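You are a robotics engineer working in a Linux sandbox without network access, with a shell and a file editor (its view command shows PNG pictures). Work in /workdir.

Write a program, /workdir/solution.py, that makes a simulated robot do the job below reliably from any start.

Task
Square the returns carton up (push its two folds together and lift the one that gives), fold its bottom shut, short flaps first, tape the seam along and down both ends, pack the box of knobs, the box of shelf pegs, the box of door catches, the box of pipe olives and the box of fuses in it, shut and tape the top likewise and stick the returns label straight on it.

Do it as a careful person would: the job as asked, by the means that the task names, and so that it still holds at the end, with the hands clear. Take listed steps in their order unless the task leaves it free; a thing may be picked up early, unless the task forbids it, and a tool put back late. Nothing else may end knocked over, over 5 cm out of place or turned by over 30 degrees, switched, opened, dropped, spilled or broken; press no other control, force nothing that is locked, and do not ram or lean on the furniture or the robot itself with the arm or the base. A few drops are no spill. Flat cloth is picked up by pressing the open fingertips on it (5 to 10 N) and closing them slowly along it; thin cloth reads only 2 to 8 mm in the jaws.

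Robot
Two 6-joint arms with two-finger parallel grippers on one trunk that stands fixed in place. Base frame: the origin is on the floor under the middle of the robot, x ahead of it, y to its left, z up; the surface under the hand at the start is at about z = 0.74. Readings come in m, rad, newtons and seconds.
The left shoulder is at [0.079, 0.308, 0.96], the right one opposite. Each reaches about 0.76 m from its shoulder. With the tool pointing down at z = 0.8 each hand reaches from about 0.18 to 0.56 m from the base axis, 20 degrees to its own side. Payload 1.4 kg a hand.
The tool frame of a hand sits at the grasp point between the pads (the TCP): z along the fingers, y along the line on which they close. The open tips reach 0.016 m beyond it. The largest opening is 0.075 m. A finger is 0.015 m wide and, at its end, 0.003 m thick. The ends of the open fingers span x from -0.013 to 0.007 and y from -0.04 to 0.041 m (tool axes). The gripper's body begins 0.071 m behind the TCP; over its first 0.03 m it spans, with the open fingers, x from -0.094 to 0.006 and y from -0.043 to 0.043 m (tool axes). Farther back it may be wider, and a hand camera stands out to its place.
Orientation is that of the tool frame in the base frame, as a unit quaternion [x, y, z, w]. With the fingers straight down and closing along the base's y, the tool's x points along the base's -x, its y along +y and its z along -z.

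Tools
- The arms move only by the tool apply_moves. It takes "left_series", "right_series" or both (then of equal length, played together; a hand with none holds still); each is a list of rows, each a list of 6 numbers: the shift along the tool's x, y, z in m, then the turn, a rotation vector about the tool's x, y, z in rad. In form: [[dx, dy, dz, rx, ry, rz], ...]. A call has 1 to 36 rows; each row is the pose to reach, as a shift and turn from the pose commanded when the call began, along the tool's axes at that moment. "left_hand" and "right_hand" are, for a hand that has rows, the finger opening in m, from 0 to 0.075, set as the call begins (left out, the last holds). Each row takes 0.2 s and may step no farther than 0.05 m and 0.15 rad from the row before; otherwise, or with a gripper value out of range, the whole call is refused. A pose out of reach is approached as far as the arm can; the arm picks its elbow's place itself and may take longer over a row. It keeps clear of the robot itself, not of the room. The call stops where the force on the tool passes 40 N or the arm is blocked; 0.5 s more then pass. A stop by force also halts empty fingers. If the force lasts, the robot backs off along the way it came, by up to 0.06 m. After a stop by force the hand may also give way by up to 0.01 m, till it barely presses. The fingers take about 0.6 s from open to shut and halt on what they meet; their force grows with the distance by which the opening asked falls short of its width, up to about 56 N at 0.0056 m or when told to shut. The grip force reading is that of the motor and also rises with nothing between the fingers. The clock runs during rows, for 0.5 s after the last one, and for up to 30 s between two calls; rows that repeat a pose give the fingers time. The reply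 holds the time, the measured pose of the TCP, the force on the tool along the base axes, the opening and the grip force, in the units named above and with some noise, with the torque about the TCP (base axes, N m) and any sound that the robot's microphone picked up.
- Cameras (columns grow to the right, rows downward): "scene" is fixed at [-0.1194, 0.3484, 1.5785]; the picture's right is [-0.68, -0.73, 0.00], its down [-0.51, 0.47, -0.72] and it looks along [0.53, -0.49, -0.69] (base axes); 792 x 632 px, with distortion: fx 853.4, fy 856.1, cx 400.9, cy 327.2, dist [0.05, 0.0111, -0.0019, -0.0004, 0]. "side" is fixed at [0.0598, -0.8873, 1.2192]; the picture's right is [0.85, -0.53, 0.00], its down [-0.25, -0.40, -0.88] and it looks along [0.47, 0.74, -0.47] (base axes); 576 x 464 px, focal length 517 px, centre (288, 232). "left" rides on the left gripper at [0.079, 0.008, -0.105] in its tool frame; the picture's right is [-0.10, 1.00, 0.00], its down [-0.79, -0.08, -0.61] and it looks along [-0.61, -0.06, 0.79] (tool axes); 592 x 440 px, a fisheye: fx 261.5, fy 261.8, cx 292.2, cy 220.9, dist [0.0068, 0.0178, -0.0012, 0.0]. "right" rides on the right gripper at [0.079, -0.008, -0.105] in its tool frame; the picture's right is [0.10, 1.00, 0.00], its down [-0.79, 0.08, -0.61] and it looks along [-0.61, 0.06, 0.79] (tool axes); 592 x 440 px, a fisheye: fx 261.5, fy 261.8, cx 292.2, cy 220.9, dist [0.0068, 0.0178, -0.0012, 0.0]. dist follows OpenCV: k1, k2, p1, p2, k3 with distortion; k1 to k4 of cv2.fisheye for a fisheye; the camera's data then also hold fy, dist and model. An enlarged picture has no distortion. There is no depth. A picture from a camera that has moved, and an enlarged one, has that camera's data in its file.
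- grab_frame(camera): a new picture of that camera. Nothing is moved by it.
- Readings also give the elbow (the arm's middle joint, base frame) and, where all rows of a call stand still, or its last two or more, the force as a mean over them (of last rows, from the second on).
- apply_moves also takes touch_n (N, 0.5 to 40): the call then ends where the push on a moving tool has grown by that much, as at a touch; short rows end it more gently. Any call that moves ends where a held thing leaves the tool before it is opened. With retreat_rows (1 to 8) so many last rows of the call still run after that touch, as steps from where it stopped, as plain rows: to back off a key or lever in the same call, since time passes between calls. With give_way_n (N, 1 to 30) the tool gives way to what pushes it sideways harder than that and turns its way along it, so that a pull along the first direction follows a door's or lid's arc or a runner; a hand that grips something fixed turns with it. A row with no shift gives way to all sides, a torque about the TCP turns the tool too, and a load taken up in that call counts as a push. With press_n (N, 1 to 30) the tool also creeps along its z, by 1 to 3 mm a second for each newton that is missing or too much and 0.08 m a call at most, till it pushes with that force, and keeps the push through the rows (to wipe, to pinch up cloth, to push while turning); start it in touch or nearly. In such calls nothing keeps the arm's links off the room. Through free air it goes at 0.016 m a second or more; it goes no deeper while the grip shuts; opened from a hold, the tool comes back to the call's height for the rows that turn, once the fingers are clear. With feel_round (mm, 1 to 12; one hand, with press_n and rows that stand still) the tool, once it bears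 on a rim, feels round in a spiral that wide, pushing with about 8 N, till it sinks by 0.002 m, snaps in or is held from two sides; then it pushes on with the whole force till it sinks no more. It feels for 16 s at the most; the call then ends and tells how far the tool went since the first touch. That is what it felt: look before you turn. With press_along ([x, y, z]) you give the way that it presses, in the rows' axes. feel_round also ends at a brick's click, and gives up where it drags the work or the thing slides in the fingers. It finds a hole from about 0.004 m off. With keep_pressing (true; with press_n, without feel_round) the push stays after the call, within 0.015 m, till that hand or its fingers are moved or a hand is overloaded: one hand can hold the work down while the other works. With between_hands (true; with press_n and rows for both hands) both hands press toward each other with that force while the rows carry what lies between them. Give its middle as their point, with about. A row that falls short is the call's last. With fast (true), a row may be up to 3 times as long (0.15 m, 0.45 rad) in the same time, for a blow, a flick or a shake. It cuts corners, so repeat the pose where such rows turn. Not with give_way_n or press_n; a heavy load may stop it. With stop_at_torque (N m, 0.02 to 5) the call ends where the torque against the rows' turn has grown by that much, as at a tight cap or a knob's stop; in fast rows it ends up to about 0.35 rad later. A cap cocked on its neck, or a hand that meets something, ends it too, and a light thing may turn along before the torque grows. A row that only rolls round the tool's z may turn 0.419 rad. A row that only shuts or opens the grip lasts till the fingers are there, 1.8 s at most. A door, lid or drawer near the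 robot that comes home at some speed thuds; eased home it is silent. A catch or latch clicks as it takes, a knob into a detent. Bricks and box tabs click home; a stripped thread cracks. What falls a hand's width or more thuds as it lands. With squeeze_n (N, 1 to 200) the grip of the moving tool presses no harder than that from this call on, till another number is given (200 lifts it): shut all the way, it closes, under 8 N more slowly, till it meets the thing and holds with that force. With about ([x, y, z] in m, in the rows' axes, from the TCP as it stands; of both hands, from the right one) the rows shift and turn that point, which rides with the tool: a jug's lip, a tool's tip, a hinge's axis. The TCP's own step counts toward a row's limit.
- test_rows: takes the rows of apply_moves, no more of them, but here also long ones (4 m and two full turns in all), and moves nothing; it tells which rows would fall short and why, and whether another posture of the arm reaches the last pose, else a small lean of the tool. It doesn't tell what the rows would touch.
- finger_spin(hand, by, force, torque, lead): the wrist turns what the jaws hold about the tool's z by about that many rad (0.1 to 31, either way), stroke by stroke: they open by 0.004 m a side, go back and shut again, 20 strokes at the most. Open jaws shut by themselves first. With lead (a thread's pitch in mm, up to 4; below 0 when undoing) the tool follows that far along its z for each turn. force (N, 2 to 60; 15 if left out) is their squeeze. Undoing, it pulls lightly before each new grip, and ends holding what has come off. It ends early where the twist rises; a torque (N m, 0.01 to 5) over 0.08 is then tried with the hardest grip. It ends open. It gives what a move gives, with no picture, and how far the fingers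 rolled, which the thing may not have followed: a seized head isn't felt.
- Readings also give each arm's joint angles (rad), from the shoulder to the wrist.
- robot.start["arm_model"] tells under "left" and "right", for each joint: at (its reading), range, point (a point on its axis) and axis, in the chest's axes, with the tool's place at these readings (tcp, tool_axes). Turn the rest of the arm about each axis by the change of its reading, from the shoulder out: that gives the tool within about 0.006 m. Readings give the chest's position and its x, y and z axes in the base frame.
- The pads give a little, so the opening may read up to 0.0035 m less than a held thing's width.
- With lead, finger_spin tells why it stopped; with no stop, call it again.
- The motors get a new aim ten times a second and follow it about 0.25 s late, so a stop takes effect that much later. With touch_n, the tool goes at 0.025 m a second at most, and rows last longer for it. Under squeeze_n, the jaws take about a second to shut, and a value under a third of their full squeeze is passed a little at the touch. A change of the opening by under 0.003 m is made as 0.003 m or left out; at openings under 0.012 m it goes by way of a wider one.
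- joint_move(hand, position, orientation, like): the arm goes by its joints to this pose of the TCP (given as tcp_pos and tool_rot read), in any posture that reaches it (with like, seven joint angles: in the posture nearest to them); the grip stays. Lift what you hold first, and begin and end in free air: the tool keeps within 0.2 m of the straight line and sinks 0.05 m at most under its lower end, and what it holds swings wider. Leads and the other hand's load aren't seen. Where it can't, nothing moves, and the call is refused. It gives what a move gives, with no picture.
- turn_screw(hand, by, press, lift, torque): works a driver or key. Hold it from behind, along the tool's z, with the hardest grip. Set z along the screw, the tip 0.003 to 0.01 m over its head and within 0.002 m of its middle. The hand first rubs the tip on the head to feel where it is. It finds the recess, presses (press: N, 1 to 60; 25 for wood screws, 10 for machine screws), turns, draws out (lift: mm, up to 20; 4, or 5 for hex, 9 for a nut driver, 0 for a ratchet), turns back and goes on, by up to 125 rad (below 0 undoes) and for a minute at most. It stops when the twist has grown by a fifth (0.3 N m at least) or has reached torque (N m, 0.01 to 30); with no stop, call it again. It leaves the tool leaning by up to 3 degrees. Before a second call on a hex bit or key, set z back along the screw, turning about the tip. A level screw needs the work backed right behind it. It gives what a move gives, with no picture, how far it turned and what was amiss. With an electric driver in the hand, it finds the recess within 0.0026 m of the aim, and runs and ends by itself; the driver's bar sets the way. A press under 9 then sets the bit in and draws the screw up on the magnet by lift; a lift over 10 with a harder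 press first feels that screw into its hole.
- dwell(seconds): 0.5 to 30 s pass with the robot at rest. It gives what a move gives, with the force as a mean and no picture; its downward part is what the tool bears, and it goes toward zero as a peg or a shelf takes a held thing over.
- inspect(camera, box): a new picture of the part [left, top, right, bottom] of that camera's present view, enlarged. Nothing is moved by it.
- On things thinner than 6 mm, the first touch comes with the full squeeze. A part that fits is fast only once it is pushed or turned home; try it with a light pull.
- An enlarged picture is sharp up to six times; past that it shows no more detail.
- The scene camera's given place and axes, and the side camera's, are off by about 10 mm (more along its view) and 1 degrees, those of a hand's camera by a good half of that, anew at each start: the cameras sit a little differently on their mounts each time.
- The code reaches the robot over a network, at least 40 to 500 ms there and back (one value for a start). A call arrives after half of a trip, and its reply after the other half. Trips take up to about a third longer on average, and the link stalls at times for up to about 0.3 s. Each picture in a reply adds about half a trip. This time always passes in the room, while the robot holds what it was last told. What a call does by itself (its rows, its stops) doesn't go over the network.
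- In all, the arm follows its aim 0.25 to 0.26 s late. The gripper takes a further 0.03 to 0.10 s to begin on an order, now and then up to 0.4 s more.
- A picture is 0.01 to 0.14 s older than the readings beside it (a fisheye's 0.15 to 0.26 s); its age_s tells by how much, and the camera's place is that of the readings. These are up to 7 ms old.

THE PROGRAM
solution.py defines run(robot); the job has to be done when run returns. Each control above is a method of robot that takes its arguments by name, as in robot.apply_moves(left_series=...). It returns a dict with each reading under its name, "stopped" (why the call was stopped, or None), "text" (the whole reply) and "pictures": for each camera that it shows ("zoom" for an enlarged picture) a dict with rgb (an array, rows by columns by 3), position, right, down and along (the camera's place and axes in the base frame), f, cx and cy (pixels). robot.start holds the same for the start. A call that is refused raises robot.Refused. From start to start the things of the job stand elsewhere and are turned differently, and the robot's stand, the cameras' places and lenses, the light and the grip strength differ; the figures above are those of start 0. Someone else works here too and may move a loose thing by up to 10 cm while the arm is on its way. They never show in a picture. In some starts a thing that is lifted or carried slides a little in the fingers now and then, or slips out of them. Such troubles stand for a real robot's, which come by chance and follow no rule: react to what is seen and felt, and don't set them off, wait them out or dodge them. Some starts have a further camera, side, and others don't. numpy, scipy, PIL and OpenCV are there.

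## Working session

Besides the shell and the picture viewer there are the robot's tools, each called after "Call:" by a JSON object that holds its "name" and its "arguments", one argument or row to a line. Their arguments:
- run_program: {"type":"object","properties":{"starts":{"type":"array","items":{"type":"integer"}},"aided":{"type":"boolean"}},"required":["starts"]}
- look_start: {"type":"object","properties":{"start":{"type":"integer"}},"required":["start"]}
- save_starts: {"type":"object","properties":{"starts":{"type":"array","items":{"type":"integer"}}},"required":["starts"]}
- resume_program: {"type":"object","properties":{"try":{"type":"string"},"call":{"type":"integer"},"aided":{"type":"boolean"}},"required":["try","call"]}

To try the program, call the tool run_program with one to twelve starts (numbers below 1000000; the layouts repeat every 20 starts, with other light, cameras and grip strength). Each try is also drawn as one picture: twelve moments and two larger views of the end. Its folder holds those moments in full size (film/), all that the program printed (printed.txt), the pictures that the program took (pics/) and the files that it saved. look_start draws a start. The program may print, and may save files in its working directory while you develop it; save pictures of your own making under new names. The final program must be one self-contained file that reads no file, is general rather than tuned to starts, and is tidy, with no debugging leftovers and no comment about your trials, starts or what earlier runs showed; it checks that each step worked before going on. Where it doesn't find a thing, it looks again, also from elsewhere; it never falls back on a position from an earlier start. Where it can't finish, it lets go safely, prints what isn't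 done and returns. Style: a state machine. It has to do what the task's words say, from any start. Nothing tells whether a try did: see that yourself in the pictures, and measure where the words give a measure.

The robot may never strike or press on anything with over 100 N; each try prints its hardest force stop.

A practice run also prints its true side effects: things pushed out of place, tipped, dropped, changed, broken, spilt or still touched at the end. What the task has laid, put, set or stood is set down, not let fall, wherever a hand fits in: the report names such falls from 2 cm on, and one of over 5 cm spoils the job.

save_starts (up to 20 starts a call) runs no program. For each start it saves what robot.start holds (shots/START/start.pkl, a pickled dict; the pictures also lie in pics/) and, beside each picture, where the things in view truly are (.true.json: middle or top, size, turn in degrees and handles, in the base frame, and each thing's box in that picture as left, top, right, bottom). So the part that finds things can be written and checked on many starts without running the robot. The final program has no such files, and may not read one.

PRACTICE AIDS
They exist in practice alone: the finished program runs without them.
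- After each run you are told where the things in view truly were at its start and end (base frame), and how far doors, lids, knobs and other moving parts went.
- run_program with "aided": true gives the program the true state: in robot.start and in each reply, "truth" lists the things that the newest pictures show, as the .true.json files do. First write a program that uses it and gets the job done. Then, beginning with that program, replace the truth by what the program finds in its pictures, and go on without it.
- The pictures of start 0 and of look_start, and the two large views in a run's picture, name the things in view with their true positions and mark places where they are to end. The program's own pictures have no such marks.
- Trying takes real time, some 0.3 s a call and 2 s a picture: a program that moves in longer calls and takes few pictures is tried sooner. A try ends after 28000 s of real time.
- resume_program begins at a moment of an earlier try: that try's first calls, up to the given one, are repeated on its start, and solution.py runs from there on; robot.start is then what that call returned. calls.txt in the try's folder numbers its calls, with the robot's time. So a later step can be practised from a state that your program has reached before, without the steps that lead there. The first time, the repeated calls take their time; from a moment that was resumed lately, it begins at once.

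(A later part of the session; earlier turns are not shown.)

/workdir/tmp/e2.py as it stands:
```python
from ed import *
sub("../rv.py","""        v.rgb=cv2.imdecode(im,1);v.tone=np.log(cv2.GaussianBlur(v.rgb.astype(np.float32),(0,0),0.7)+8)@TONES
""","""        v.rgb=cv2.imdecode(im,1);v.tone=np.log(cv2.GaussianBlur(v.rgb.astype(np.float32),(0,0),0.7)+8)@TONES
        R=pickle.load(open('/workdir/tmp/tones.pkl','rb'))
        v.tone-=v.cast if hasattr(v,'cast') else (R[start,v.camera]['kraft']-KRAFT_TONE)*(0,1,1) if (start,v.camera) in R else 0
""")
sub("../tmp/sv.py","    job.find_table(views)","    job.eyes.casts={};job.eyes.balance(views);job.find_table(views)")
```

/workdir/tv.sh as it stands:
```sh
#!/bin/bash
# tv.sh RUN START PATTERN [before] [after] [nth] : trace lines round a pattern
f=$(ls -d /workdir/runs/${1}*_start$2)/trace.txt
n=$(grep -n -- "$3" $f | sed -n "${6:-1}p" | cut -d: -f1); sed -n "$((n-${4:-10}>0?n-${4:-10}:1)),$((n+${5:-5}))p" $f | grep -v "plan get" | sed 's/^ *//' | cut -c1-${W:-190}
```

```bash
cd /workdir && sed -n '/^class Linkage/,$p' src/a_geom.py; grep -n "^def \|^[A-Z_, ]* = " src/a_geom.py src/b_room.py | cut -c1-170; cat rv.py | head -60; cat tmp/v3.py
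```

```text
class Linkage:
    """Where an arm truly is for its joints' readings. Its errors are those of its stand (a shift and a tilt),
    of its six readings and of its camera's mount (a shift and a turn along the tool's axes), and how much
    its large and its small joints give beyond their motors."""

    def __init__(self, hand, errors=np.zeros(19)):
        self.base = pose(SHOULDER[hand] + errors[:3], rot((*errors[3:5], 0)))
        self.offset, self.mount, self.give = errors[5:11], errors[11:17], np.repeat(errors[17:], 3)

    def sag(self, Q):
        return self.offset + self.give / STIFFNESS * own_weight(Q)

    def chain(self, Q):
        """A point on each joint's axis, the axes, and the tool's pose."""
        q = np.moveaxis(Q + self.sag(Q), -1, 0)
        B = self.base[:3, :3]
        out, across, up = heading(q[0]) @ B.T, heading(q[0] + math.pi / 2) @ B.T, B[:, 2]

        def link(angle):
            return times(np.sin(angle), out) + times(np.cos(angle), up)

        pitch = q[1] + q[2] + q[3]
        shoulder = origin(self.base) + SHOULDER_OUT * out
        elbow = shoulder + UPPER_ARM * link(q[1])
        wrist = elbow + FOREARM * link(q[1] + q[2] - FOREARM_BEND)
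        ahead, under = link(pitch), link(pitch + math.pi / 2)
        centre = wrist + WRIST_LINK * ahead
        z = times(np.cos(q[4]), ahead) - times(np.sin(q[4]), across)
        side = np.cross(z, under)
        x = times(np.cos(q[5]), under) + times(np.sin(q[5]), side)
        R = columns(x, np.cross(z, x), z)
        points = np.stack(np.broadcast_arrays(origin(self.base), shoulder, elbow, wrist, centre, centre), -2)
        turns = np.stack(np.broadcast_arrays(up, across, across, across, under, z), -2)
        return points, turns, pose(centre + R @ WRIST_TO_TCP, R)

    def forward(self, Q):
        return self.chain(Q)[2]

    def torques(self, Q, wrench):
        """The joints' torques for a force and a torque at the TCP."""
        points, turns, T = self.chain(Q)
        force, torque = wrench[..., None, :3], wrench[..., None, 3:]
        return dot(turns, torque + np.cross(origin(T)[..., None, :] - points, force))

    def inverse(self, T):
        """Elbow-up readings for a tool pose, and how far (rad) they stay from their limits."""
        T = inv(self.base) @ T
        cx, cy, cz = np.moveaxis(at(T, -WRIST_TO_TCP), -1, 0)
        yaw = np.arctan2(cy, cx)
        out = times(np.cos(yaw), T[..., 0, :3]) + times(np.sin(yaw), T[..., 1, :3])
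        across = times(np.cos(yaw), T[..., 1, :3]) - times(np.sin(yaw), T[..., 0, :3])
        pitch = (np.arctan2(out[..., 2], T[..., 2, 2]) + 0.5) % (2 * math.pi) - 0.5
        r = np.hypot(cx, cy) - SHOULDER_OUT - WRIST_LINK * np.sin(pitch)
        h = cz - WRIST_LINK * np.cos(pitch)
        cos_bend = (r * r + h * h - UPPER_ARM ** 2 - FOREARM ** 2) / (2 * UPPER_ARM * FOREARM)
        bend = np.arccos(np.clip(cos_bend, -1, 1))
        upper = np.arctan2(r, h) - np.arctan2(FOREARM * np.sin(bend), UPPER_ARM + FOREARM * np.cos(bend))
        Q = vec(yaw, upper, bend + FOREARM_BEND, pitch - upper - bend - FOREARM_BEND,
                np.arcsin(np.clip(-across[..., 2], -1, 1)), np.arctan2(across[..., 0], across[..., 1]))
        Q = Q - self.sag(Q - self.sag(Q - self.offset))
        spare = np.minimum(Q - JOINT_LOW, JOINT_HIGH - Q)
        spare[..., 2] = np.minimum(spare[..., 2], 4 * (0.995 - cos_bend))
        return Q, spare.min(-1)

    def camera(self, Q, mounted=HAND_CAMERA):
        return self.forward(Q) @ nudged(mounted, self.mount)

    def balls(self, Q, width, held=NO_BALLS):
        """Middles and radii of the balls that stand for the arm and for what it holds."""
        points, turns, T = self.chain(Q)
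        shoulder, elbow, wrist, centre = np.moveaxis(points[..., 1:5, :], -2, 0)
        across, under = turns[..., 1, :], turns[..., 4, :]
        line = unit(wrist - elbow)
        forearm = pose(elbow, columns(line, across, np.cross(line, across)) @ rot(Y, FOREARM_BEND))
        fingers = FINGER_BALLS + (0, width / 2, 0, 0)
        fingers[1::2, 1] *= -1
        tool = np.vstack([HAND_BALLS, fingers, held])
        middles = [np.stack([shoulder + (elbow - shoulder) * s for s in np.linspace(0, 1, 6)], -2),
                   all_at(forearm, FOREARM_BALLS[:, :3]),
                   np.stack([centre - 0.062 * under, 0.35 * wrist + 0.65 * centre - 0.015 * under], -2), all_at(T, tool[:, :3])]
        return np.concatenate(middles, -2), np.concatenate([[0.042] * 5, [0.047], FOREARM_BALLS[:, 3], [0.038, 0.04], tool[:, 3]])


AS_READ = {hand: Linkage(hand) for hand in HANDS}


def tip_at(p, R):
    """The tool's pose with its fingertips at p."""
    return pose(p - R @ TIP, R)
src/a_geom.py:20:def note(*a):  # DEV
src/a_geom.py:28:X, Y, Z = np.eye(3)
src/a_geom.py:29:NOWHERE = np.zeros(3)
src/a_geom.py:34:def vec(*a):
src/a_geom.py:38:def times(s, v):
src/a_geom.py:43:def norm(v):
src/a_geom.py:47:def unit(v):
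src/a_geom.py:51:def dot(a, b):
src/a_geom.py:55:def wrap(a, period=2 * math.pi):
src/a_geom.py:59:def heading(yaw):
src/a_geom.py:63:def yaw_of(v):
src/a_geom.py:67:def choices(*options):
src/a_geom.py:72:def rot(axis, angle=1.0):
src/a_geom.py:78:def rotvec(R):
src/a_geom.py:82:def columns(*vectors):
src/a_geom.py:86:def pose(p=NOWHERE, R=np.eye(3)):
src/a_geom.py:88:    T = np.zeros(np.broadcast_shapes(p.shape[:-1], R.shape[:-2]) + (4, 4))
src/a_geom.py:93:def origin(T):
src/a_geom.py:97:def axis(T, i):
src/a_geom.py:101:def along(T, v):
src/a_geom.py:106:def at(T, p):
src/a_geom.py:111:def all_at(T, P):
src/a_geom.py:116:def inv(T):
src/a_geom.py:117:    R = np.swapaxes(T[..., :3, :3], -1, -2)
src/a_geom.py:121:def lying(x, y, z, yaw):
src/a_geom.py:125:def level(T, z):
src/a_geom.py:130:def shifted(T, d):
src/a_geom.py:134:def raised(T, height):
src/a_geom.py:138:def backed(T, by):
src/a_geom.py:143:def nudged(T, by):
src/a_geom.py:148:def between(A, B, s):
src/a_geom.py:153:def gap(A, B):
src/a_geom.py:159:def chained(*poses):
src/a_geom.py:166:def axes(z, x=None, y=None):
src/a_geom.py:173:def aimed(yaw, lean, roll=0.0):
src/a_geom.py:182:HANDS = ("left", "right")
src/a_geom.py:183:OTHER = {"left": "right", "right": "left"}
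src/a_geom.py:184:SHOULDER = {"left": vec(0.06, 0.3, 0.96), "right": vec(0.06, -0.3, 0.96)}
src/a_geom.py:185:SHOULDER_OUT, UPPER_ARM, FOREARM, FOREARM_BEND, WRIST_LINK = 0.02, 0.264, 0.2522, 0.2401, 0.074
src/a_geom.py:186:WRIST_TO_TCP = vec(0.044, 0, 0.1663)
src/a_geom.py:187:JOINT_LOW = vec(-2.58, -1.535, 0.34, -1.535, -1.42, -2.059)
src/a_geom.py:188:JOINT_HIGH = vec(2.58, 2.059, 3.054, 1.535, 1.42, 2.059)
src/a_geom.py:189:STIFFNESS = vec(80, 80, 80, 10, 10, 10)
src/a_geom.py:190:FRICTION_LAG = vec(4, 10, 10, 7, 7, 5) / 1000
src/a_geom.py:191:OPEN = 0.075
src/a_geom.py:192:TIP = vec(0, 0, 0.016)
src/a_geom.py:193:HAND_CAMERA = pose((0.079, 0, -0.105), axes(vec(-0.61, 0, 0.79), x=Y))
src/a_geom.py:195:HAND_BALLS = np.array([(-0.044, 0, -0.166, 0.036), (-0.044, 0, -0.128, 0.034), (-0.044, 0, -0.092, 0.036),
src/a_geom.py:198:FINGER_BALLS = np.repeat([(-0.052, 0.01, -0.056, 0.018), (-0.032, 0.008, -0.036, 0.014), (-0.01, 0.01, -0.052, 0.016),
src/a_geom.py:201:FOREARM_BALLS = np.array([(0.027, y, 0.051, 0.05) for y in (-0.035, 0.035)]
src/a_geom.py:203:FORE, BODY, CAMERA, FINGERS, TIPS = (slice(*s) for s in ((6, 13), (15, 25), (18, 21), (25, 37), (31, 37)))
src/a_geom.py:204:NO_BALLS = np.zeros((0, 4))
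src/a_geom.py:207:def own_weight(Q):
src/a_geom.py:231:        B = self.base[:3, :3]
src/a_geom.py:246:        R = columns(x, np.cross(z, x), z)
src/a_geom.py:262:        T = inv(self.base) @ T
src/a_geom.py:273:        Q = vec(yaw, upper, bend + FOREARM_BEND, pitch - upper - bend - FOREARM_BEND,
src/a_geom.py:275:        Q = Q - self.sag(Q - self.sag(Q - self.offset))
src/a_geom.py:299:AS_READ = {hand: Linkage(hand) for hand in HANDS}
src/a_geom.py:302:def tip_at(p, R):
src/b_room.py:6:TABLE = 0.74
src/b_room.py:9:def block(T, *size):
src/b_room.py:14:def corners(blocks):
src/b_room.py:19:def spread(blocks):
src/b_room.py:24:FIXTURES = {"robot": [block(pose((0.03, 0, 0.6)), 0.265, 0.92, 0.6), block(pose((-0.05, 0, 1.2)), 0.1, 0.1, 1)],
src/b_room.py:28:def off_blocks(P, blocks):
src/b_room.py:39:def off_balls(P, radii, middles, sizes):
src/b_room.py:47:def gaps_of(balls, solid, touched=(), gripped=(), other=None):
src/b_room.py:64:def joint_line(a, b, step=0.04):
src/b_room.py:68:def joint_distance(a, b):
src/b_room.py:72:def route(start, goal, gaps, margin):
src/b_room.py:79:        Q = joint_line(a, b)
"""review helpers: from rv import *; job,views,fit=see('051',5,'0036')"""
import sys,os,glob,pickle
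sys.path.insert(0,'/workdir')
exec(''.join(open(f).read() for f in sorted(glob.glob('/workdir/src/*.py'))))
def note(*a): print(*a)
class R0:
    Refused=Exception
def rundir(run,start): return glob.glob(f'/workdir/runs/{run}*_start{start}')[0]
def see(run,start,call,k=0):
    f=sorted(glob.glob(f'{rundir(run,start)}/see/{int(call):04d}_*.pkl'))[k]
    d=pickle.load(open(f,'rb'));job=revive(d['job'],R0());views=unplain(d['views'])
    for v,im in zip(views,d['images']):
        v.rgb=cv2.imdecode(im,1);v.tone=np.log(cv2.GaussianBlur(v.rgb.astype(np.float32),(0,0),0.7)+8)@TONES
    return job,views,unplain(d['fit'])
def cp(run,start,call): return revive(pickle.load(open(glob.glob(f'{rundir(run,start)}/cp_{int(call):04d}_*')[0],'rb'))['job'],R0())
def tile(ims,cols,w=520,out='/workdir/tmp/a.png'):
    ims=[cv2.resize(i,(w,int(w*ims[0].shape[0]/ims[0].shape[1])),interpolation=cv2.INTER_AREA if i.shape[1]>w else cv2.INTER_CUBIC) for i in ims]
    ims+=[0*ims[0]]*(-len(ims)%cols)
    cv2.imwrite(out,np.vstack([np.hstack(ims[i:i+cols]) for i in range(0,len(ims),cols)])[:,:,::-1])
def mark(im,uv,c=(0,255,0),s=1,o=(0,0),r=2):
    for p in np.reshape(uv,(-1,2)): cv2.circle(im,tuple((((p-o+0.5)*s-0.5)*16).astype(int).tolist()),int(16*r),c,-1,cv2.LINE_AA,4)
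def pic(run,start,call):
    d=rundir(run,start);calls=[int(l.split()[0]) for l in open(d+'/calls.txt') if 'grab_frame' in l or 'inspect' in l]
    fs=sorted(glob.glob(d+'/pics/*.png'),key=lambda f:int(os.path.basename(f).split('_')[0]))[-len(calls):]
    return cv2.imread(fs[calls.index(call)])[:,:,::-1].copy()
from rv import *
import rv
for s,c,name in ((112,57,'knobs'),(112,696,'pipe olives'),(134,76,'fuses')):
    job,views,t=see('062',s,c)
    f=job.eyes.refine(job.things[name],views,doubt(0.005,0.1),job.screens(name),starts=(30,4,1));print(s,c,f.share,f.merit,origin(f.thing.T).round(3))
ims=[]
for c in (80,85,90,120,125):
    job,views,t=see('062',134,c);job.room.pop('fuses',None)
    for p in Box('fuses').postures():
        b,m=job.eyes.locate([p],views,(.35,.65),(.07,.33),job.screens());print(c,p.size,round(m,2),b and (origin(b.T).round(3),round(deg(yaw_of(axis(b.T,0))))))
    T=Box('fuses').placed(lying(.504,.222,.754,rad(150)));f=job.eyes.refine(T,views,doubt(0.005,0.1),job.screens(),starts=(30,4,1));print('   from truth',f.share,f.merit,origin(f.thing.T).round(3),[(o.view.camera,(m>.3).mean().round(2)) for o,m in zip(f.outlines,f.met)])
    if c in(85,90,125):
      for v in views:
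        m=v.project(origin(T.T));r=int(0.08*v.f[0]/norm(origin(T.T)-origin(v.T)));x,y=m.astype(int)
        im=cv2.getRectSubPix(v.rgb,(2*r,2*r),(float(x),float(y)));im=cv2.resize(im,(260,260),interpolation=cv2.INTER_CUBIC)
        O=Outline(v,T,job.screens());mark(im,O.uv,s=130/r,o=np.array((x-r+.5,y-r+.5)),r=1.2);ims.append(im)
tile(ims,4,260)
```

```bash
cd /workdir && sed -i 's#"../rv.py"#"/workdir/rv.py"#; s#"../tmp/sv.py"#"/workdir/tmp/sv.py"#' tmp/e2.py && ./py tmp/e2.py; cat src/d_things.py | sed -n 1,140p; cat src/e_sight.py | sed -n 1,90p
```

```text
# ----------------------------------------------------------------------------
# The things of the job. Colours are ranges of brightness, hue (degrees) and strength; see class View.
# ----------------------------------------------------------------------------
class Colour:
    def __init__(self, bright, hue, strength):
        self.bright, self.hue, self.strength = bright, hue, strength

    def __call__(self, tones):
        """How well some tones fit, from 0 to 1."""
        def within(value, low, high, soft):
            return np.clip(np.minimum(value - low, high - value) / soft + 0.5, 0, 1)

        bright, red, yellow = np.moveaxis(tones, -1, 0)
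        half = (self.hue[1] - self.hue[0]) / 2
        hue = wrap(deg(np.arctan2(yellow, red)) - self.hue[0] - half, 360)
        return (within(bright, *self.bright, 0.3) * within(hue, -half - 4, half + 4, 8)
                * within(np.hypot(red, yellow), *self.strength, 0.1))


class Thing:
    """Something made of blocks, with most of its colour round its heart. The parts named in round are drums."""
    round = ()
    heart = NOWHERE
    period = math.pi

    def __init__(self, T, size, colour):
        self.T, self.size, self.colour = T, np.asarray(size), colour

    def placed(self, T):
        thing = object.__new__(type(self))
        thing.__dict__.update(self.__dict__, T=T)
        return thing

    def moved(self, by):
        return self.placed(nudged(self.T, by))

    def postures(self):
        """The thing in each of the ways that it can lie on the table."""
        return [self]

    def blocks(self):
        return [block(self.T, *self.size)]

    def bounds(self):
        """Blocks to keep clear of; the first is the part that is gripped."""
        return self.blocks()

    def seamless(self):
        """For each block, those of its faces (-x, +x, -y, +y, -z, +z) whose edges don't show."""
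        return np.zeros((len(self.blocks()), 6), bool)

    def surface(self, tones):
        """How much some tones look like the thing."""
        return self.colour(tones)

    def likeness(self, inner, outer, part):
        """How much the tones on the two sides of a step in a picture look like those at the thing's edge."""
        return self.colour(inner) * (1 - self.colour(outer))

    def merit(self, fit):
        """How surely a fit shows the thing, from 0 to 1."""
        return fit.share


# The tape gun's frame: origin in the roller's middle, x from the handle to the roller, y toward the roll,
# z up when it lies on its side plate.
GUN_HEIGHT, ROLLER = 0.029, 0.012
GUN_MIDDLE, HANDLE, HUB = vec(-0.14, 0.045, 0), vec(-0.233, 0.0335, 0), vec(-0.106, 0.059, 0)
RED = Colour((3.2, 5.4), (20, 44), (0.7, 3))
TAPE = Colour((3.4, 5.4), (54, 74), (0.78, 3))


class Gun(Thing):
    round = (1, 2)
    heart = HUB
    period = 2 * math.pi
    weight, middle, squeeze = 4.0, GUN_MIDDLE, 200

    def __init__(self):
        super().__init__(pose((0, 0, TABLE + GUN_HEIGHT)), (0.31, 0.02, 0.058), RED)

    def blocks(self):
        return [block(self.T @ pose(HANDLE), 0.124, 0.019, 0.028),
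                block(self.T @ pose(HUB), 0.073, 0.073, 0.05), block(self.T @ pose(HUB), 0.1075, 0.1075, 0.048)]

    def bounds(self):
        return [block(self.T @ pose(HANDLE), 0.124, 0.02, 0.03), block(self.T @ pose((-0.072, 0.05, 0)), 0.168, 0.124, 0.058)]

    def balls(self):
        return np.array([(0, 0, z, 0.013) for z in (-0.016, 0.016)] + [(-0.035, 0.015, 0, 0.026)]
                        + [(*(HUB + 0.027 * heading(a)), 0.031) for a in np.arange(6) * math.pi / 3]
                        + [(x, HANDLE[1], 0, 0.018) for x in (-0.18, -0.215, -0.25, -0.282)])

    def likeness(self, inner, outer, part):
        return np.where(part == 2, TAPE(inner), RED(inner) * (1 - RED(outer)))

    def merit(self, fit):
        """The roll looks alike from all sides, so the handle has to be seen."""
        handle = np.concatenate(fit.met)[fit.part == 0] > 0.3
        return min(fit.share, 0.2 + handle.sum() / (len(handle) + 2))


class HeldGun(Gun):
    """The gun in the fingers. It is moved along its own axes, and turned about the grip."""

    def __init__(self, tool, grip):
        super().__init__()
        self.T, self.pivot = tool @ inv(grip), pose(origin(grip))

    def moved(self, by):
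        return self.placed(self.T @ nudged(self.pivot, by) @ inv(self.pivot))


# The carton's frame: origin in the middle between its walls, x along the long walls, z along the tube.
# Sides 0 to 3 face +x, +y, -x and -y. Ends are 1 (toward +z) and -1. A flap's angle is 0 when it
# stands straight and a right angle when it is shut.
LENGTH, WIDTH, BOARD = 0.24, 0.17, 0.0036
HINGE = (0.047, 0.0505)
FLAP, SLIT = 0.0862, 0.003
SHORT, LONG = (0, 2), (1, 3)
SHUT, FLAT = math.pi / 2, rad(2)
LID = HINGE[1] + BOARD / 2
CARTON_WEIGHT = 1.1
KRAFT, KRAFT_TONE = Colour((3.0, 5.5), (50, 74), (0.3, 1.0)), vec(4.7, 0.225, 0.43)


class Carton(Thing):
    def __init__(self, T, corner=SHUT, flaps=None):
        super().__init__(T, (LENGTH, WIDTH, 2 * LID), KRAFT)
        self.corner = corner
        self.flaps = flaps or {(end, side): 0.0 for end in (1, -1) for side in range(4)}

    def folded(self, sides, angle):
        return Carton(self.T, self.corner, {**self.flaps, **{(1, side): angle for side in sides}})

    def moved(self, by):
        """The carton shifted and turned by six numbers, then sheared by one and its flaps folded by eight."""
        flaps = {key: angle + more for (key, angle), more in zip(self.flaps.items(), by[7:])}


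# ----------------------------------------------------------------------------
# Pictures, and the outlines of things in them.
# ----------------------------------------------------------------------------
TONES = np.array([[1 / 3, 1, 0.5], [1 / 3, -1, 0.5], [1 / 3, 0, -1]], np.float32)
EDGES = [(a, b, sa, sb) for a, b in ((0, 1), (1, 2), (0, 2)) for sa in (-1, 1) for sb in (-1, 1)]


def screened(eye, P, blocks, slack=0.003):
    """Which points lie behind one of some blocks, as seen from an eye or from one eye each."""
    far = norm(P - eye)
    out = np.zeros(far.shape, bool)
    for T, half in blocks:
        start, way = (eye - origin(T)) @ T[:3, :3], unit(P - eye) @ T[:3, :3] + 1e-12
        a, b = (-half - start) / way, (half - start) / way
        enter, leave = np.minimum(a, b).max(-1), np.maximum(a, b).min(-1)
        out |= (enter + 2e-4 < leave) & (enter > 0) & (enter < far - slack)
    return out


def behind(eye, P, middles, radii):
    """Which points lie behind one of some balls, as an eye sees them."""
    to = middles - eye
    ahead = to @ unit(P - eye).T
    return ((ahead > 0) & (ahead < norm(P - eye)) & (ahead ** 2 > (dot(to, to) - radii ** 2)[..., None])).any(-2)


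class View:
    """A picture and its camera. Its tones are brightness, redness and yellowness, as logarithms; the last two
    give a colour's hue and strength."""

    def __init__(self, picture, camera):
        self.camera = camera
        R = np.column_stack([picture[key] for key in ("right", "down", "along")])
        self.T = self.given = pose(picture["position"], Rotation.from_matrix(R).as_matrix())
        self.f = vec(picture["f"], picture.get("fy", picture["f"]))
        self.centre = vec(picture["cx"], picture["cy"])
        self.fisheye = picture.get("model") == "fisheye"
        self.dist = np.array(picture.get("dist", np.zeros(5)), float)
        self.size = vec(*picture["rgb"].shape[1::-1])
        self.tone = np.log(cv2.GaussianBlur(picture["rgb"].astype(np.float32), (0, 0), 0.7) + 8) @ TONES
        self.screen = NO_BALLS
        self.rgb = picture["rgb"]  # DEV

    def project(self, P):
        x, y, z = np.moveaxis((P - origin(self.T)) @ self.T[:3, :3], -1, 0)
        k = self.dist
        if self.fisheye:
            r = np.hypot(x, y) + 1e-12
            t = np.arctan2(r, z)
            s = t * (1 + t * t * (k[0] + t * t * (k[1] + t * t * (k[2] + t * t * k[3])))) / r
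            a, b = x * s, y * s
        else:
            a, b = x / np.maximum(z, 1e-3), y / np.maximum(z, 1e-3)
            r2 = np.minimum(a * a + b * b, 1.5)
            s = 1 + r2 * (k[0] + r2 * (k[1] + r2 * k[4]))
            a, b = a * s + 2 * k[2] * a * b + k[3] * (r2 + 2 * a * a), b * s + k[2] * (r2 + 2 * b * b) + 2 * k[3] * a * b
        return np.stack([a, b], -1) * self.f + self.centre

    def inside(self, uv, margin=3):
        ok = (uv > margin).all(-1) & (uv < self.size - 1 - margin).all(-1)
        if self.fisheye:
            ok &= norm(uv - self.centre) < self.size[0] / 2 - 8 - margin
        return ok

    def read(self, uv):
        """The tones at some places."""
        flat = np.ascontiguousarray(uv.reshape(-1, 2), np.float32)
        rows = np.resize(flat, (len(flat) // 1000 + 1, 1000, 2))
        out = cv2.remap(self.tone, rows, None, cv2.INTER_LINEAR, borderMode=cv2.BORDER_REPLICATE)
        return out.reshape(-1, 3)[:len(flat)].reshape(*uv.shape[:-1], 3)

    def hidden(self, P, blocks=()):
        """Which points lie behind the robot or behind one of some blocks."""
        return behind(origin(self.T), P, self.screen[:, :3], self.screen[:, 3]) | screened(origin(self.T), P, blocks)

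    def sample(self, P, blocks=()):
        """The tones at some points, and which of those are in sight."""
        uv = self.project(P)
        return self.read(uv), self.inside(uv) & ~self.hidden(P.reshape(-1, 3), blocks).reshape(P.shape[:-1])

    def ridges(self, reach):
        """For eight directions, how much more of an edge lies within some pixels of each place than is usual there."""
        smooth = cv2.GaussianBlur(self.tone, (0, 0), 1.0)
        gx, gy = (cv2.Sobel(smooth, cv2.CV_32F, k, 1 - k) / 8 for k in (1, 0))
        xx, xy, yy = (cv2.GaussianBlur(dot(a, b), (0, 0), 1.5) for a, b in ((gx, gx), (gx, gy), (gy, gy)))
        out = []
        for angle in np.arange(8) * math.pi / 4:
            across = np.maximum(0, (xx - yy) * math.cos(angle) + 2 * xy * math.sin(angle) - 0.6 * (xx + yy))
```

```bash
cd /workdir && cat src/d_things.py | sed -n '/^class Box/,$p'; grep -n "PRINT\b" src/*.py | cut -c1-160; grep -n "^BOXES" -A8 src/d_things.py | cut -c1-200; cat src/h_survey.py
```

```text
class Box(Thing):
    """One of the small boxes: coloured, with white print."""
    weight, middle, squeeze = 1.0, NOWHERE, 15

    def __init__(self, name, order=(0, 1, 2)):
        size, colour = np.take(BOXES[name][0], order), BOXES[name][1]
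        super().__init__(pose((0, 0, TABLE + size[2] / 2)), size, colour)
        self.name, self.faded = name, Colour(colour.bright, colour.hue, (0.8 * colour.strength[0], 3))

    def postures(self):
        """Flat, on a side, and on end."""
        return [Box(self.name, order) for order in ((0, 1, 2), (0, 2, 1), (1, 2, 0))]

    def balls(self):
        return np.array([(k * (self.size[0] / 2 - 0.017), 0, 0, 0.024) for k in (-1, 0, 1)])

    def surface(self, tones):
        return np.maximum(self.colour(tones), 0.6 * PRINT(tones))

    def likeness(self, inner, outer, part):
        return np.maximum(self.faded(inner), 0.7 * PRINT(inner)) * (1 - self.colour(outer)) * (1 - 0.7 * PRINT(outer))

    def merit(self, fit):
        """From afar its thin coloured border hardly shows, so the colours in and round its outline count too."""
        inner, outer = (np.concatenate(tones) for tones in zip(*(outline.tones() for outline in fit.outlines)))
        both = min(1, self.faded(inner).mean() / 0.1) * min(1, PRINT(inner).mean() / 0.1)
        return 0.7 * fit.share + 0.35 * both * (1 - 2 * self.colour(outer).mean())


class Label(Thing):
    """The label on its feeder. Its x runs from the end that stands out to the end that sticks."""

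    def __init__(self):
        super().__init__(pose((0, 0, TABLE + 0.075)), (0.114, 0.076, 0.0004), WHITE)

    def bounds(self):
        return [self.blocks()[0], block(self.T @ pose((0.026, 0, -0.038)), 0.106, 0.12, 0.074)]


LABEL_BITE = vec(-0.04, 0, 0)


class HeldLabel(Label):
    """The label in the fingers, as three leaves that droop one after the other."""

    def __init__(self, T, bends=rad([13, 6])):
        super().__init__()
        self.T, self.bends, self.colour = T, bends, PRINT

    def moved(self, by):
        return HeldLabel(nudged(self.T @ pose(LABEL_BITE), by) @ pose(-LABEL_BITE), self.bends + by[6:])

    def blocks(self):
        third = self.size[0] / 3
        leaves = [self.T @ pose(-third * X)]
        for bend in self.bends:
            leaves.append(leaves[-1] @ pose(third / 2 * X, rot(Y, bend)) @ pose(third / 2 * X))
        return [block(T, third, *self.size[1:]) for T in leaves]

    def seamless(self):
        out = np.zeros((3, 6), bool)
        out[1:, 0] = out[:2, 1] = True
        return out

    def flattened(self):
        """Its pose, if it is lowered onto something level with the fingers where they are."""
        R = rot(Z, yaw_of(axis(self.T, 1)) - math.pi / 2)
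        return pose(at(self.T, LABEL_BITE), R) @ pose(-LABEL_BITE)
src/d_things.py:204:PRINT = Colour((3.9, 6), (-200, 200), (-1, 0.27))
src/d_things.py:226:        return np.maximum(self.colour(tones), 0.6 * PRINT(tones))
src/d_things.py:229:        return np.maximum(self.faded(inner), 0.7 * PRINT(inner)) * (1 - self.colour(outer)) * (1 - 0.7 * PRINT(outer))
src/d_things.py:234:        both = min(1, self.faded(inner).mean() / 0.1) * min(1, PRINT(inner).mean() / 0.1)
src/d_things.py:256:        self.T, self.bends, self.colour = T, bends, PRINT
199:BOXES = {"knobs": ((0.085, 0.045, 0.036), Colour((3, 5.4), (-75, -20), (0.22, 3))),
200-         "shelf pegs": ((0.07, 0.045, 0.03), Colour((3, 5.4), (120, 190), (0.24, 3))),
201-         "door catches": ((0.09, 0.04, 0.034), Colour((3.3, 5.4), (46, 64), (0.9, 3))),
202-         "pipe olives": ((0.06, 0.042, 0.032), Colour((3, 5.4), (220, 255), (0.3, 3))),
203-         "fuses": ((0.065, 0.04, 0.028), Colour((3.3, 5.4), (75, 92), (0.9, 3)))}
204-PRINT = Colour((3.9, 6), (-200, 200), (-1, 0.27))
205-WHITE = Colour((4.7, 6), (-200, 200), (-1, 0.25))
206-WOOD = Colour((4.2, 5.6), (54, 80), (0.28, 0.85))
207-


# ----------------------------------------------------------------------------
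# The survey: the flat carton shows the arms' errors, then everything else is found.
# ----------------------------------------------------------------------------
GUN, LABEL = "tape gun", "label"
WORK_AREA, TABLE_WIDTH = ((0.1, 0.9), (-1.1, 0.6)), 1.18


def rise(profile):
    return np.correlate(np.pad(profile, 8, "edge"), np.sign(np.arange(-8, 9)), "valid")


class Surveying(Bench):
    def survey(self):
        self.room = {**FIXTURES, "unseen": [block(pose((0.7, 0, TABLE)), 1.1, 3, 0.2), block(pose((0.9, 0, 1)), 0.56, 3, 0.6)]}
        views = [self.find_flat_carton()]
        views += self.calibrate()
        views += self.overview(vec(0.58, 0.05, TABLE), vec(0.52, -0.56, TABLE))
        views += self.overview(vec(0.38, 0.16, TABLE), vec(0.42, -0.64, TABLE))
        views += [self.eyes.take(name) for name in self.eyes.fixed]
        for view in views[-len(self.eyes.fixed):]:
            if not self.learn_from(view) and view.camera == "scene" and len(Outline(view, self.carton).uv) > 60:
                raise Moved("the carton has moved")
        self.dump(views)  # DEV
        self.eyes.pin()
        del self.room["unseen"]
        self.eyes.balance([self.eyes.aligned(view) for view in views])
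        self.find_table(views)
        self.find_things(views)

    def find_flat_carton(self):
        for attempt in range(2):
            view = self.eyes.take("scene")
            fits = []
            for guess in search([view], flat_carton(0.45, -0.25, -SHUT), 0.26, rad(np.arange(-49, 50, 3.5))):
                self.eyes.expect(guess, carton_doubt(0.03, 0.04, 0.003, dict.fromkeys(range(4), 0.01)))
                fits.append((self.eyes.fit([view], starts=(24, 4, 1)), guess))
            fit, guess = max(fits, key=lambda pair: pair[0].evidence)
            self.show("flat", [view], fit)  # DEV
            if fit.share > 0.65 and fit.count > 50:
                self.eyes.believe(fit)
                return view
            self.travel(PARKED)
        raise Trouble("the carton isn't seen")

    def learn_from(self, view, least=0.62):
        fit = self.eyes.fit([view], starts=(100, 10, 1))
        self.show("learn", [view], fit)  # DEV
        good = fit.count > 45 and fit.share > least
        if good:
            self.eyes.believe(fit)
        return good

    def calibrate(self):
        """Looks at the carton from the postures that tell most of the arms' errors."""
        views, learnt = [], dict.fromkeys(HANDS, 0)
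        for turn in range(9):
            goals = {}
            for hand in HANDS[::1 if turn % 2 else -1]:
                target = origin(self.carton.T) + 0.05 * SIDE[hand] * Y
                other = self.swept(OTHER[hand], goals[OTHER[hand]], OPEN) if goals else None
                goals[hand] = self.vantage(hand, target, other, (0.27, 0.35, 0.43), lambda Q, T: (
                    (0.5 if turn else 0.05) * self.eyes.gains(hand, Q)
                    + 20 * np.minimum(SIDE[hand] * (origin(T)[:, 1] - target[1]) - 0.02, 0)))
            self.travel(goals)
            self.robot.dwell(seconds=0.5)
            for hand in HANDS:
                views.append(self.eyes.take(hand))
                learnt[hand] += self.learn_from(views[-1], 0.62 if learnt[hand] > 1 else 0.74)
            if min(learnt.values()) >= 5:
                return views
        raise Trouble("the hands' cameras don't make out the carton")

    def overview(self, *targets):
        """A view of a point from each hand."""
        left = self.vantage("left", targets[0], None, (0.34, 0.42), downward)
        right = self.vantage("right", targets[1], self.swept("left", left, OPEN), (0.34, 0.42), downward)
        self.travel({"left": left, "right": right})
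        views = [self.eyes.take(hand) for hand in HANDS]
        for view in views:
            self.learn_from(view)
        return views

    def find_table(self, views):
        """Finds the table's front edge and its ends, and the card that stands on it."""
        P = ground(*WORK_AREA, TABLE, 0.005)
        xs, ys = P[:, 0, 0], P[0, :, 1]
        wood = mosaic(views, P, WOOD)[0]
        middle = origin(self.carton.T)
        front = xs[np.argmax(rise(wood[:, np.abs(ys - middle[1]) < 0.45].mean(1)) * (xs < middle[0] - 0.02))]
        rises = rise(np.percentile(wood[(xs > front + 0.02) & (xs < front + 0.35)], 75, axis=0))
        left = ys[np.argmax((np.interp(ys - TABLE_WIDTH, ys, rises) - rises) * (ys > middle[1] + 0.35))]
        self.table = (front, 0.9), (left - TABLE_WIDTH, left)
        parts, count = ndimage.label((mosaic(views, P, WHITE)[0] > 0.55) & (P[..., 0] > middle[0] + 0.1)
                                     & (np.abs(P[..., 1] - middle[1]) < 0.4))
        card = parts == 1 + np.argmax(np.bincount(parts.ravel(), minlength=2)[1:])
        wide = np.flatnonzero(card.sum(0) > 2)
        if len(wide) > 20:
            x, y = xs[card[:, wide].argmax(0)], ys[wide]
            half = len(y) // 3
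            slope = np.median((x[half:] - x[:-half]) / (y[half:] - y[:-half]))
            y = y[np.abs(x - slope * y - np.median(x - slope * y)) < 0.02][[0, -1]].mean(), np.median(x - slope * y)
            foot = lying(y[1] + slope * y[0], y[0], TABLE, -math.atan(slope))
            self.room["card"] = [block(foot @ pose(R=rot(Y, rad(12))) @ pose((0.1, 0, 0.16)), 0.2, 0.46, 0.36)]
            note("card", origin(foot).round(3), deg(-math.atan(slope)).round())  # DEV
        note("table", np.round(self.table, 3).tolist())  # DEV

    def find_things(self, views):
        middle, doubtful = origin(self.carton.T), []
        (front, back), (right, left) = self.table
        wanted = [(GUN, Gun(), (right, middle[1] - 0.1)), (LABEL, Label(), (middle[1] + 0.2, left))]
        for name, thing, across in wanted + [(name, Box(name), (middle[1], left)) for name in BOXES]:
            found, merit = self.eyes.locate([thing], views, (front, back), across, self.blocks((*FIXTURES, "carton")))
            self.show("locate " + name, views, self.eyes.last)  # DEV
            self.things[name] = thing.placed(shifted(thing.T, vec(middle[0], np.mean(across), 0)))
            if found:
                self.enter(name, found)
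            if merit < SURE:
                doubtful.append(name)
        for name in doubtful:
            self.find(name)

    def enter(self, name, thing):
        if name == LABEL and axis(thing.T, 0)[0] < 0:
            thing = thing.placed(thing.T @ pose(R=rot(Z, math.pi)))
        super().enter(name, thing)
```

```bash
cd /workdir && grep -n "left the\|Slip\|slip" runs/062_start*/trace.txt | cut -c1-260; W=230 ./tv.sh 062 100 "left the tool" 14 30 | sed 's/share \([0-9.]*\).* p \[\(.*\)\] wall.*yaw \(.*\) up/\1 [\2] yaw \3/' ; ls runs/062_start100 | head -40; tail -30 runs/062_start100/printed.txt | cut -c1-200
```

```text
runs/062_start100/trace.txt:547:    [502] t=695.4 r p=[462,-146,797] e=[6,4,7] a=2 F=[1,1,0] w=18 | stopped: stopped in row 12 (right hand): the held thing left the tool; the commanded pose is now the measured one
runs/062_start100/trace.txt:548:!!! TROUBLE PACK stopped in row 12 (right hand): the held thing left the tool
runs/062_start131/trace.txt:247:    [260] t=319.3 r p=[272,-602,809] e=[0,0,0] a=0 F=[-1,0,0] w=0 | stopped: stopped in row 1 (right hand): the held thing left the tool; the commanded pose is now the measured one
runs/062_start131/trace.txt:248:!!! TROUBLE BOTTOM_TAPE stopped in row 1 (right hand): the held thing left the tool
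=== PACK call 487 t=668.8 real 1791
packing shelf pegs 0.1044 (10, np.float64(-0.004610124528314767))
[488] t=672.7 l p=[268,501,999] e=[-2,1,-1] a=0 F=[-1,0,-1] w=0
[489] t=677.2 r p=[346,103,839] e=[-1,-1,1] a=0 F=[-2,-2,0] w=71
see confirm shelf pegs [491] sc+ri share 1.00 m 1.05 n 40 1.00 p [0.351 0.106 0.755] yaw 19.2 TRUE [0.35, 0.102, 0.755] 19.0 0
[492] t=678.5 r p=[349,107,813] e=[0,1,5] a=0 F=[0,0,0] w=71
[493] t=679.5 r p=[348,105,808] e=[-1,-1,0] a=0 F=[-3,-4,0] w=71
[494] t=681.1 r p=[347,104,761] e=[-4,-2,-7] a=1 F=[0,0,0] w=71
[495] t=682.0 r p=[350,104,763] e=[-1,-2,-5] a=1 F=[0,0,-1] w=71
[496] t=683.0 r p=[350,105,766] e=[-1,-2,-2] a=1 F=[0,-1,-1] w=71
[497] t=685.6 r p=[351,105,768] e=[0,-1,0] a=0 F=[2,3,0] w=48/15
[498] t=687.0 r p=[348,104,814] e=[0,-2,-4] a=1 F=[-2,-2,-2] w=48/13
[499] t=690.4 r p=[451,-152,975] e=[-3,-2,-2] a=0 F=[3,2,0] w=48/11
see watch [501] sc+ri 0.94 [ 0.458 -0.148  0.791] yaw -55.5 1.00 corner 92 flaps [-1, 0, 0, -1] TRUE [0.528, -0.097, 0.792] yaw -56.0 tilt 90 bw=92 lw=88 rw=88 bbf=90
[502] t=695.4 r p=[462,-146,797] e=[6,4,7] a=2 F=[1,1,0] w=18 | stopped: stopped in row 12 (right hand): the held thing left the tool; the commanded pose is now the measured one
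!!! TROUBLE PACK stopped in row 12 (right hand): the held thing left the tool
[505] t=697.7 l p=[268,502,999] e=[0,0,0] a=0 F=[0,-1,0] w=0 r p=[461,-145,796] e=[0,0,0] a=0 F=[-2,0,0] w=0
[506] t=698.9 l p=[268,502,999] e=[0,0,0] a=0 F=[0,0,0] w=0
[507] t=700.3 r p=[462,-145,856] e=[1,0,0] a=0 F=[0,0,-1] w=0
see find shelf pegs [510] sc+le+ri share 0.84 m 0.94 n 38 0.84 p [ 0.46  -0.153  0.756] yaw 123.2 TRUE [0.458, -0.154, 0.761] -56.0 3
[511] t=705.2 l p=[378,76,1033] e=[1,0,-1] a=0 F=[-2,0,-1] w=0 r p=[359,-200,1027] e=[0,0,0] a=0 F=[1,-1,1] w=0
see watch [514] sc+le+ri 0.96 [ 0.458 -0.147  0.791] yaw -55.4 1.00 corner 92 flaps [0, 1, 0, -1] TRUE [0.528, -0.096, 0.792] yaw -56.0 tilt 90 bw=92 lw=88 rw=88 b
=== PACK call 514 t=705.2 real 1883
packing shelf pegs 0.0917 (31, np.float64(-0.006075585813744952))
[515] t=711.1 r p=[462,-149,842] e=[3,0,4] a=1 F=[1,-1,2] w=71
see confirm shelf pegs [517] sc+ri share 0.85 m 0.94 n 39 0.85 p [ 0.457 -0.156  0.755] yaw 123.5 TRUE [0.456, -0.156, 0.761] -57.0 3
[518] t=712.4 r p=[461,-152,812] e=[4,2,5] a=1 F=[0,1,2] w=71
[519] t=713.4 r p=[456,-154,807] e=[0,-1,-1] a=0 F=[-1,1,2] w=71
[520] t=714.6 r p=[456,-154,800] e=[-1,1,32] a=1 F=[0,1,19] w=70
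[521] t=715.8 r p=[453,-154,808] e=[-3,-1,-10] a=1 F=[1,0,-1] w=71
!!! TROUBLE PACK the right hand doesn't get down round the shelf pegs
[522] t=716.6 l p=[379,74,1033] e=[1,-1,-1] a=0 F=[1,0,0] w=0 r p=[454,-154,806] e=[1,0,-2] a=1 F=[0,1,1] w=71
[523] t=717.8 r p=[454,-154,806] e=[0,0,-3] a=1 F=[0,0,1] w=71
[524] t=718.9 r p=[451,-152,849] e=[-2,-2,-6] a=1 F=[0,0,-1] w=71
[525] t=721.1 l p=[380,75,1033] e=[3,-2,-1] a=0 F=[1,-1,1] w=0 r p=[347,-132,1028] e=[0,0,0] a=0 F=[0,0,0] w=71
see watch [528] sc+le+ri 0.97 [ 0.453 -0.154  0.791] yaw -59.3 1.00 corner 92 flaps [-1, 1, 0, -2] TRUE [0.525, -0.109, 0.792] yaw -59.0 tilt 90 bw=92 lw=88 lbf=90
=== PACK call 528 t=721.1 real 1929
packing shelf pegs -1 ()
packing shelf pegs -1 ()
packing shelf pegs -1 ()
packing shelf pegs -1 ()
!!! TROUBLE PACK the right hand can't pack the shelf pegs
[529] t=723.4 l p=[381,73,1035] e=[1,-2,2] a=0 F=[-3,1,-2] w=0 r p=[347,-131,1027] e=[0,0,0] a=0 F=[1,1,0] w=71
[530] t=724.6 r p=[346,-131,1027] e=[0,0,0] a=0 F=[1,1,2] w=71
[531] t=725.6 l p=[370,70,1033] e=[-1,0,-2] a=1 F=[2,0,1] w=0 r p=[340,-140,1026] e=[-2,-1,-1] a=0 F=[1,1,1] w=71
calls.txt
cp_0000_SURVEY.pkl
cp_0037_CLEAR.pkl
cp_0074_SQUARE.pkl
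cp_0095_STAND.pkl
cp_0112_BOTTOM_SHORT.pkl
cp_0178_BOTTOM_LONG.pkl
cp_0219_BOTTOM_TAPE.pkl
cp_0326_BOTTOM_TAPE.pkl
cp_0428_TURN.pkl
cp_0447_PACK.pkl
cp_0487_PACK.pkl
cp_0514_PACK.pkl
cp_0528_PACK.pkl
film
film.png
pics
printed.txt
see
solution.py
survey.pkl
trace.txt
While trying to tape the bottom: the roller doesn't stay on the carton's end.
While trying to pack the boxes: stopped in row 12 (right hand): the held thing left the tool.
While trying to pack the boxes: the right hand doesn't get down round the shelf pegs.
While trying to pack the boxes: the right hand can't pack the shelf pegs.
Not done: pack the boxes; fold the top's short flaps; fold the top's long flaps; tape the top; put the tape gun back; peel the label off; lay it on the carton; press it on.
```

```bash
cd /workdir && S='s/share \([0-9.]*\).* p \[\(.*\)\] wall.*yaw \(.*\) up/\1 [\2] yaw \3/'; awk '/^=== PACK/{f=1} f' runs/062_start113/trace.txt | head -60 | sed "$S" | sed 's/^ *//' | cut -c1-230
```

```text
=== PACK call 312 t=443.7 real 1166
packing knobs -1 ()
shuttle knobs by right lean 37 skew 12 to [ 0.46  -0.38   0.758] 0.0
[313] t=449.3 r p=[534,40,847] e=[2,5,10] a=2 F=[-5,-2,0] w=71
see confirm knobs [315] sc+ri share 0.00 m 0.20 n 50 0.00 p [0.516 0.057 0.758] yaw 94.7 TRUE [0.525, 0.057, 0.758] -89.0 0
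see find knobs: nothing
[319] t=456.4 l p=[434,128,978] e=[0,0,0] a=0 F=[-2,0,-1] w=0
[320] t=458.2 l p=[465,159,991] e=[-3,0,-1] a=0 F=[-2,0,-1] w=0
see find knobs: nothing
[324] t=462.4 l p=[500,258,933] e=[0,-1,1] a=0 F=[-3,-1,-1] w=0
see find knobs [327] sc+le+ri share 0.33 m 0.58 n 46 0.33 p [0.541 0.072 0.759] yaw 91.1 TRUE [0.525, 0.057, 0.758] -89.0 0
[328] t=467.0 l p=[499,195,983] e=[1,1,-3] a=1 F=[-1,0,-1] w=0
see find knobs: nothing
[332] t=471.7 l p=[587,139,920] e=[-3,-2,4] a=1 F=[-4,0,-1] w=0
see find knobs [335] sc+le+ri share 0.35 m 0.51 n 80 0.00/0.93 p [0.524 0.055 0.758] yaw 91.1 TRUE [0.525, 0.057, 0.758] -89.0 0
!!! TROUBLE PACK the knobs can't be found
[336] t=475.5 l p=[586,138,920] e=[-1,-1,0] a=0 F=[3,-1,1] w=0 r p=[523,36,835] e=[-8,-3,-7] a=2 F=[-12,-6,-3] w=71
[337] t=476.7 r p=[521,35,833] e=[-10,-4,-10] a=2 F=[-11,-6,-2] w=71
[338] t=478.1 r p=[526,9,831] e=[-4,2,-42] a=1 F=[5,2,0] w=71 | stopped: stopped in row 3 (right hand): the force on the tool passed its limit at 40 N (the readings are from after the stop); the commanded pose is now the measured 
!!! in recovery ease_off stopped in row 3 (right hand): the force on the tool passed its limit at 40 N (the readings are from after the stop)
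[341] t=483.8 l p=[420,0,1003] e=[0,3,-2] a=1 F=[4,-1,1] w=0 r p=[435,-220,965] e=[-4,0,3] a=1 F=[3,0,2] w=71
see watch [344] sc+le+ri 0.70 [ 0.439 -0.167  0.792] yaw -48.5 1.00 corner 90 flaps [3, 2, 1, -1] TRUE [0.504, -0.11, 0.792] yaw -49.0 tilt 90 rw=90 bw=90 lw=90 rbf=90
=== PACK call 344 t=483.8 real 1284
packing knobs -1 ()
shuttle knobs by right lean 28 skew 0 to [ 0.46  -0.4    0.758] 0.0
[345] t=487.8 l p=[351,40,1048] e=[3,1,-1] a=0 F=[3,0,1] w=0
[346] t=491.4 r p=[523,43,840] e=[-3,4,0] a=0 F=[-4,-3,-1] w=71
see confirm knobs [348] sc+ri share 0.00 m 0.22 n 50 0.00 p [0.529 0.057 0.758] yaw 88.4 TRUE [0.525, 0.057, 0.758] -89.0 0
see find knobs [351] sc+le+ri share 0.24 m 0.52 n 62 0.24 p [0.532 0.023 0.782] yaw 93.3 TRUE [0.525, 0.057, 0.758] -89.0 0
[352] t=497.8 l p=[472,127,1018] e=[-1,1,2] a=0 F=[0,-1,-1] w=0
see find knobs [355] sc+le+ri share 0.52 m 0.72 n 46 0.52 p [0.534 0.069 0.759] yaw 91.1 TRUE [0.525, 0.057, 0.758] -89.0 0
!!! TROUBLE PACK the knobs isn't where it was thought to be
[356] t=500.5 l p=[473,127,1018] e=[0,0,0] a=0 F=[0,-1,-1] w=0 r p=[520,44,835] e=[-4,-1,-7] a=1 F=[5,4,1] w=71
[357] t=501.6 r p=[522,45,836] e=[-3,1,-7] a=1 F=[5,3,0] w=71
[358] t=502.8 r p=[525,23,892] e=[3,2,12] a=2 F=[-4,-1,-1] w=71
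[359] t=505.6 l p=[422,57,1047] e=[-2,0,-2] a=1 F=[-3,0,0] w=0 r p=[424,-236,962] e=[-3,-1,-1] a=1 F=[3,0,1] w=71
see watch [362] sc+le+ri 0.75 [ 0.437 -0.172  0.793] yaw -49.9 1.00 corner 90 flaps [2, 1, 1, -1] TRUE [0.504, -0.115, 0.792] yaw -50.0 tilt 90 bw=90 rw=90 rbf=90 bbf=90
=== PACK call 362 t=505.6 real 1345
pinch centre 1 right 0.0207 [0.    0.    0.074] [-0.17  0.   -0.98]
pinch centre 3 right 0.021 [0.    0.    0.074] [ 0.  0. -1.]
plan draw the carton into place: 0.0210 (2 of 2)
[363] t=509.4 r p=[365,-230,962] e=[-3,-1,0] a=1 F=[2,-1,0] w=50
see watch [366] sc+le+ri 0.89 [ 0.437 -0.171  0.792] yaw -49.9 1.00 corner 90 flaps [-1, 1, 1, -1] TRUE [0.504, -0.115, 0.792] yaw -50.0 tilt 90 bw=90 bbf=90 rw=90 lw=90
[367] t=511.3 r p=[367,-229,917] e=[-2,-1,0] a=0 F=[1,-1,2] w=50
[368] t=513.9 r p=[367,-229,916] e=[-2,0,0] a=0 F=[0,0,3] w=3/53
[369] t=515.1 r p=[375,-211,916] e=[-2,-3,-1] a=1 F=[-2,0,-2] w=3/53
[370] t=516.5 r p=[374,-209,959] e=[-2,-2,-3] a=1 F=[0,-1,-1] w=50
see watch [373] sc+le+ri 0.86 [ 0.446 -0.159  0.792] yaw -53.9 1.00 corner 90 flaps [-1, 1, 2, -2] TRUE [0.517, -0.108, 0.792] yaw -54.0 tilt 90 bw=90 bbf=90 rw=90 lw=90
packing knobs -1 ()
shuttle knobs by right lean 28 skew 12 to [ 0.44  -0.46   0.758] 60.0
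[374] t=521.0 r p=[595,51,970] e=[58,-2,130] a=22 F=[0,0,1] w=68 | stopped: stopped in row 13 (right hand): the force on the tool passed its limit at 40 N (the readings are from after the stop); the commanded pose is now the measu
!!! TROUBLE PACK stopped in row 13 (right hand): the force on the tool passed its limit at 40 N (the readings are from after the stop)
[377] t=524.1 l p=[422,58,1046] e=[0,0,0] a=0 F=[2,0,1] w=0 r p=[575,42,914] e=[-16,-6,-48] a=7 F=[-23,-9,-8] w=68
[378] t=525.3 r p=[573,40,910] e=[-18,-7,-52] a=8 F=[-23,-9,-7] w=68
[379] t=529.5 l p=[431,66,1048] e=[0,2,-1] a=0 F=[-2,1,-2] w=0 r p=[435,-227,967] e=[1,0,5] a=1 F=[1,0,2] w=68
see watch [382] sc+le+ri 0.26 [ 0.459 -0.141  0.791] yaw -46.7 1.00 corner 88 flaps [-1, 9, 3, 7] TRUE [0.416, -0.177, 0.742] yaw -36.0 tilt 0 bw=90 bbf=90 rbf=90 rw=90 lbf=90 fbf=90
see seek [383] sc+le+ri 0.38 [ 0.442 -0.137  0.789] yaw -36.0 1.00 corner 92 flaps [2, -4, 4, -4] TRUE [0.416, -0.177, 0.742] yaw -36.0 tilt 0 bw=90 bbf=90 rbf=90 rw=90 lbf=90 fbf=90
see unfold [383] sc+le+ri 0.44 [ 0.442 -0.137  0.79 ] yaw -35.7 1.00 corner 92 flaps [112, -4, 4, 54] TRUE [0.416, -0.177, 0.742] yaw -36.0 tilt 0 bw=90 bbf=90 rbf=90 rw=90 lbf=90 fbf=90
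!!! in recovery look_again the carton isn't seen
```

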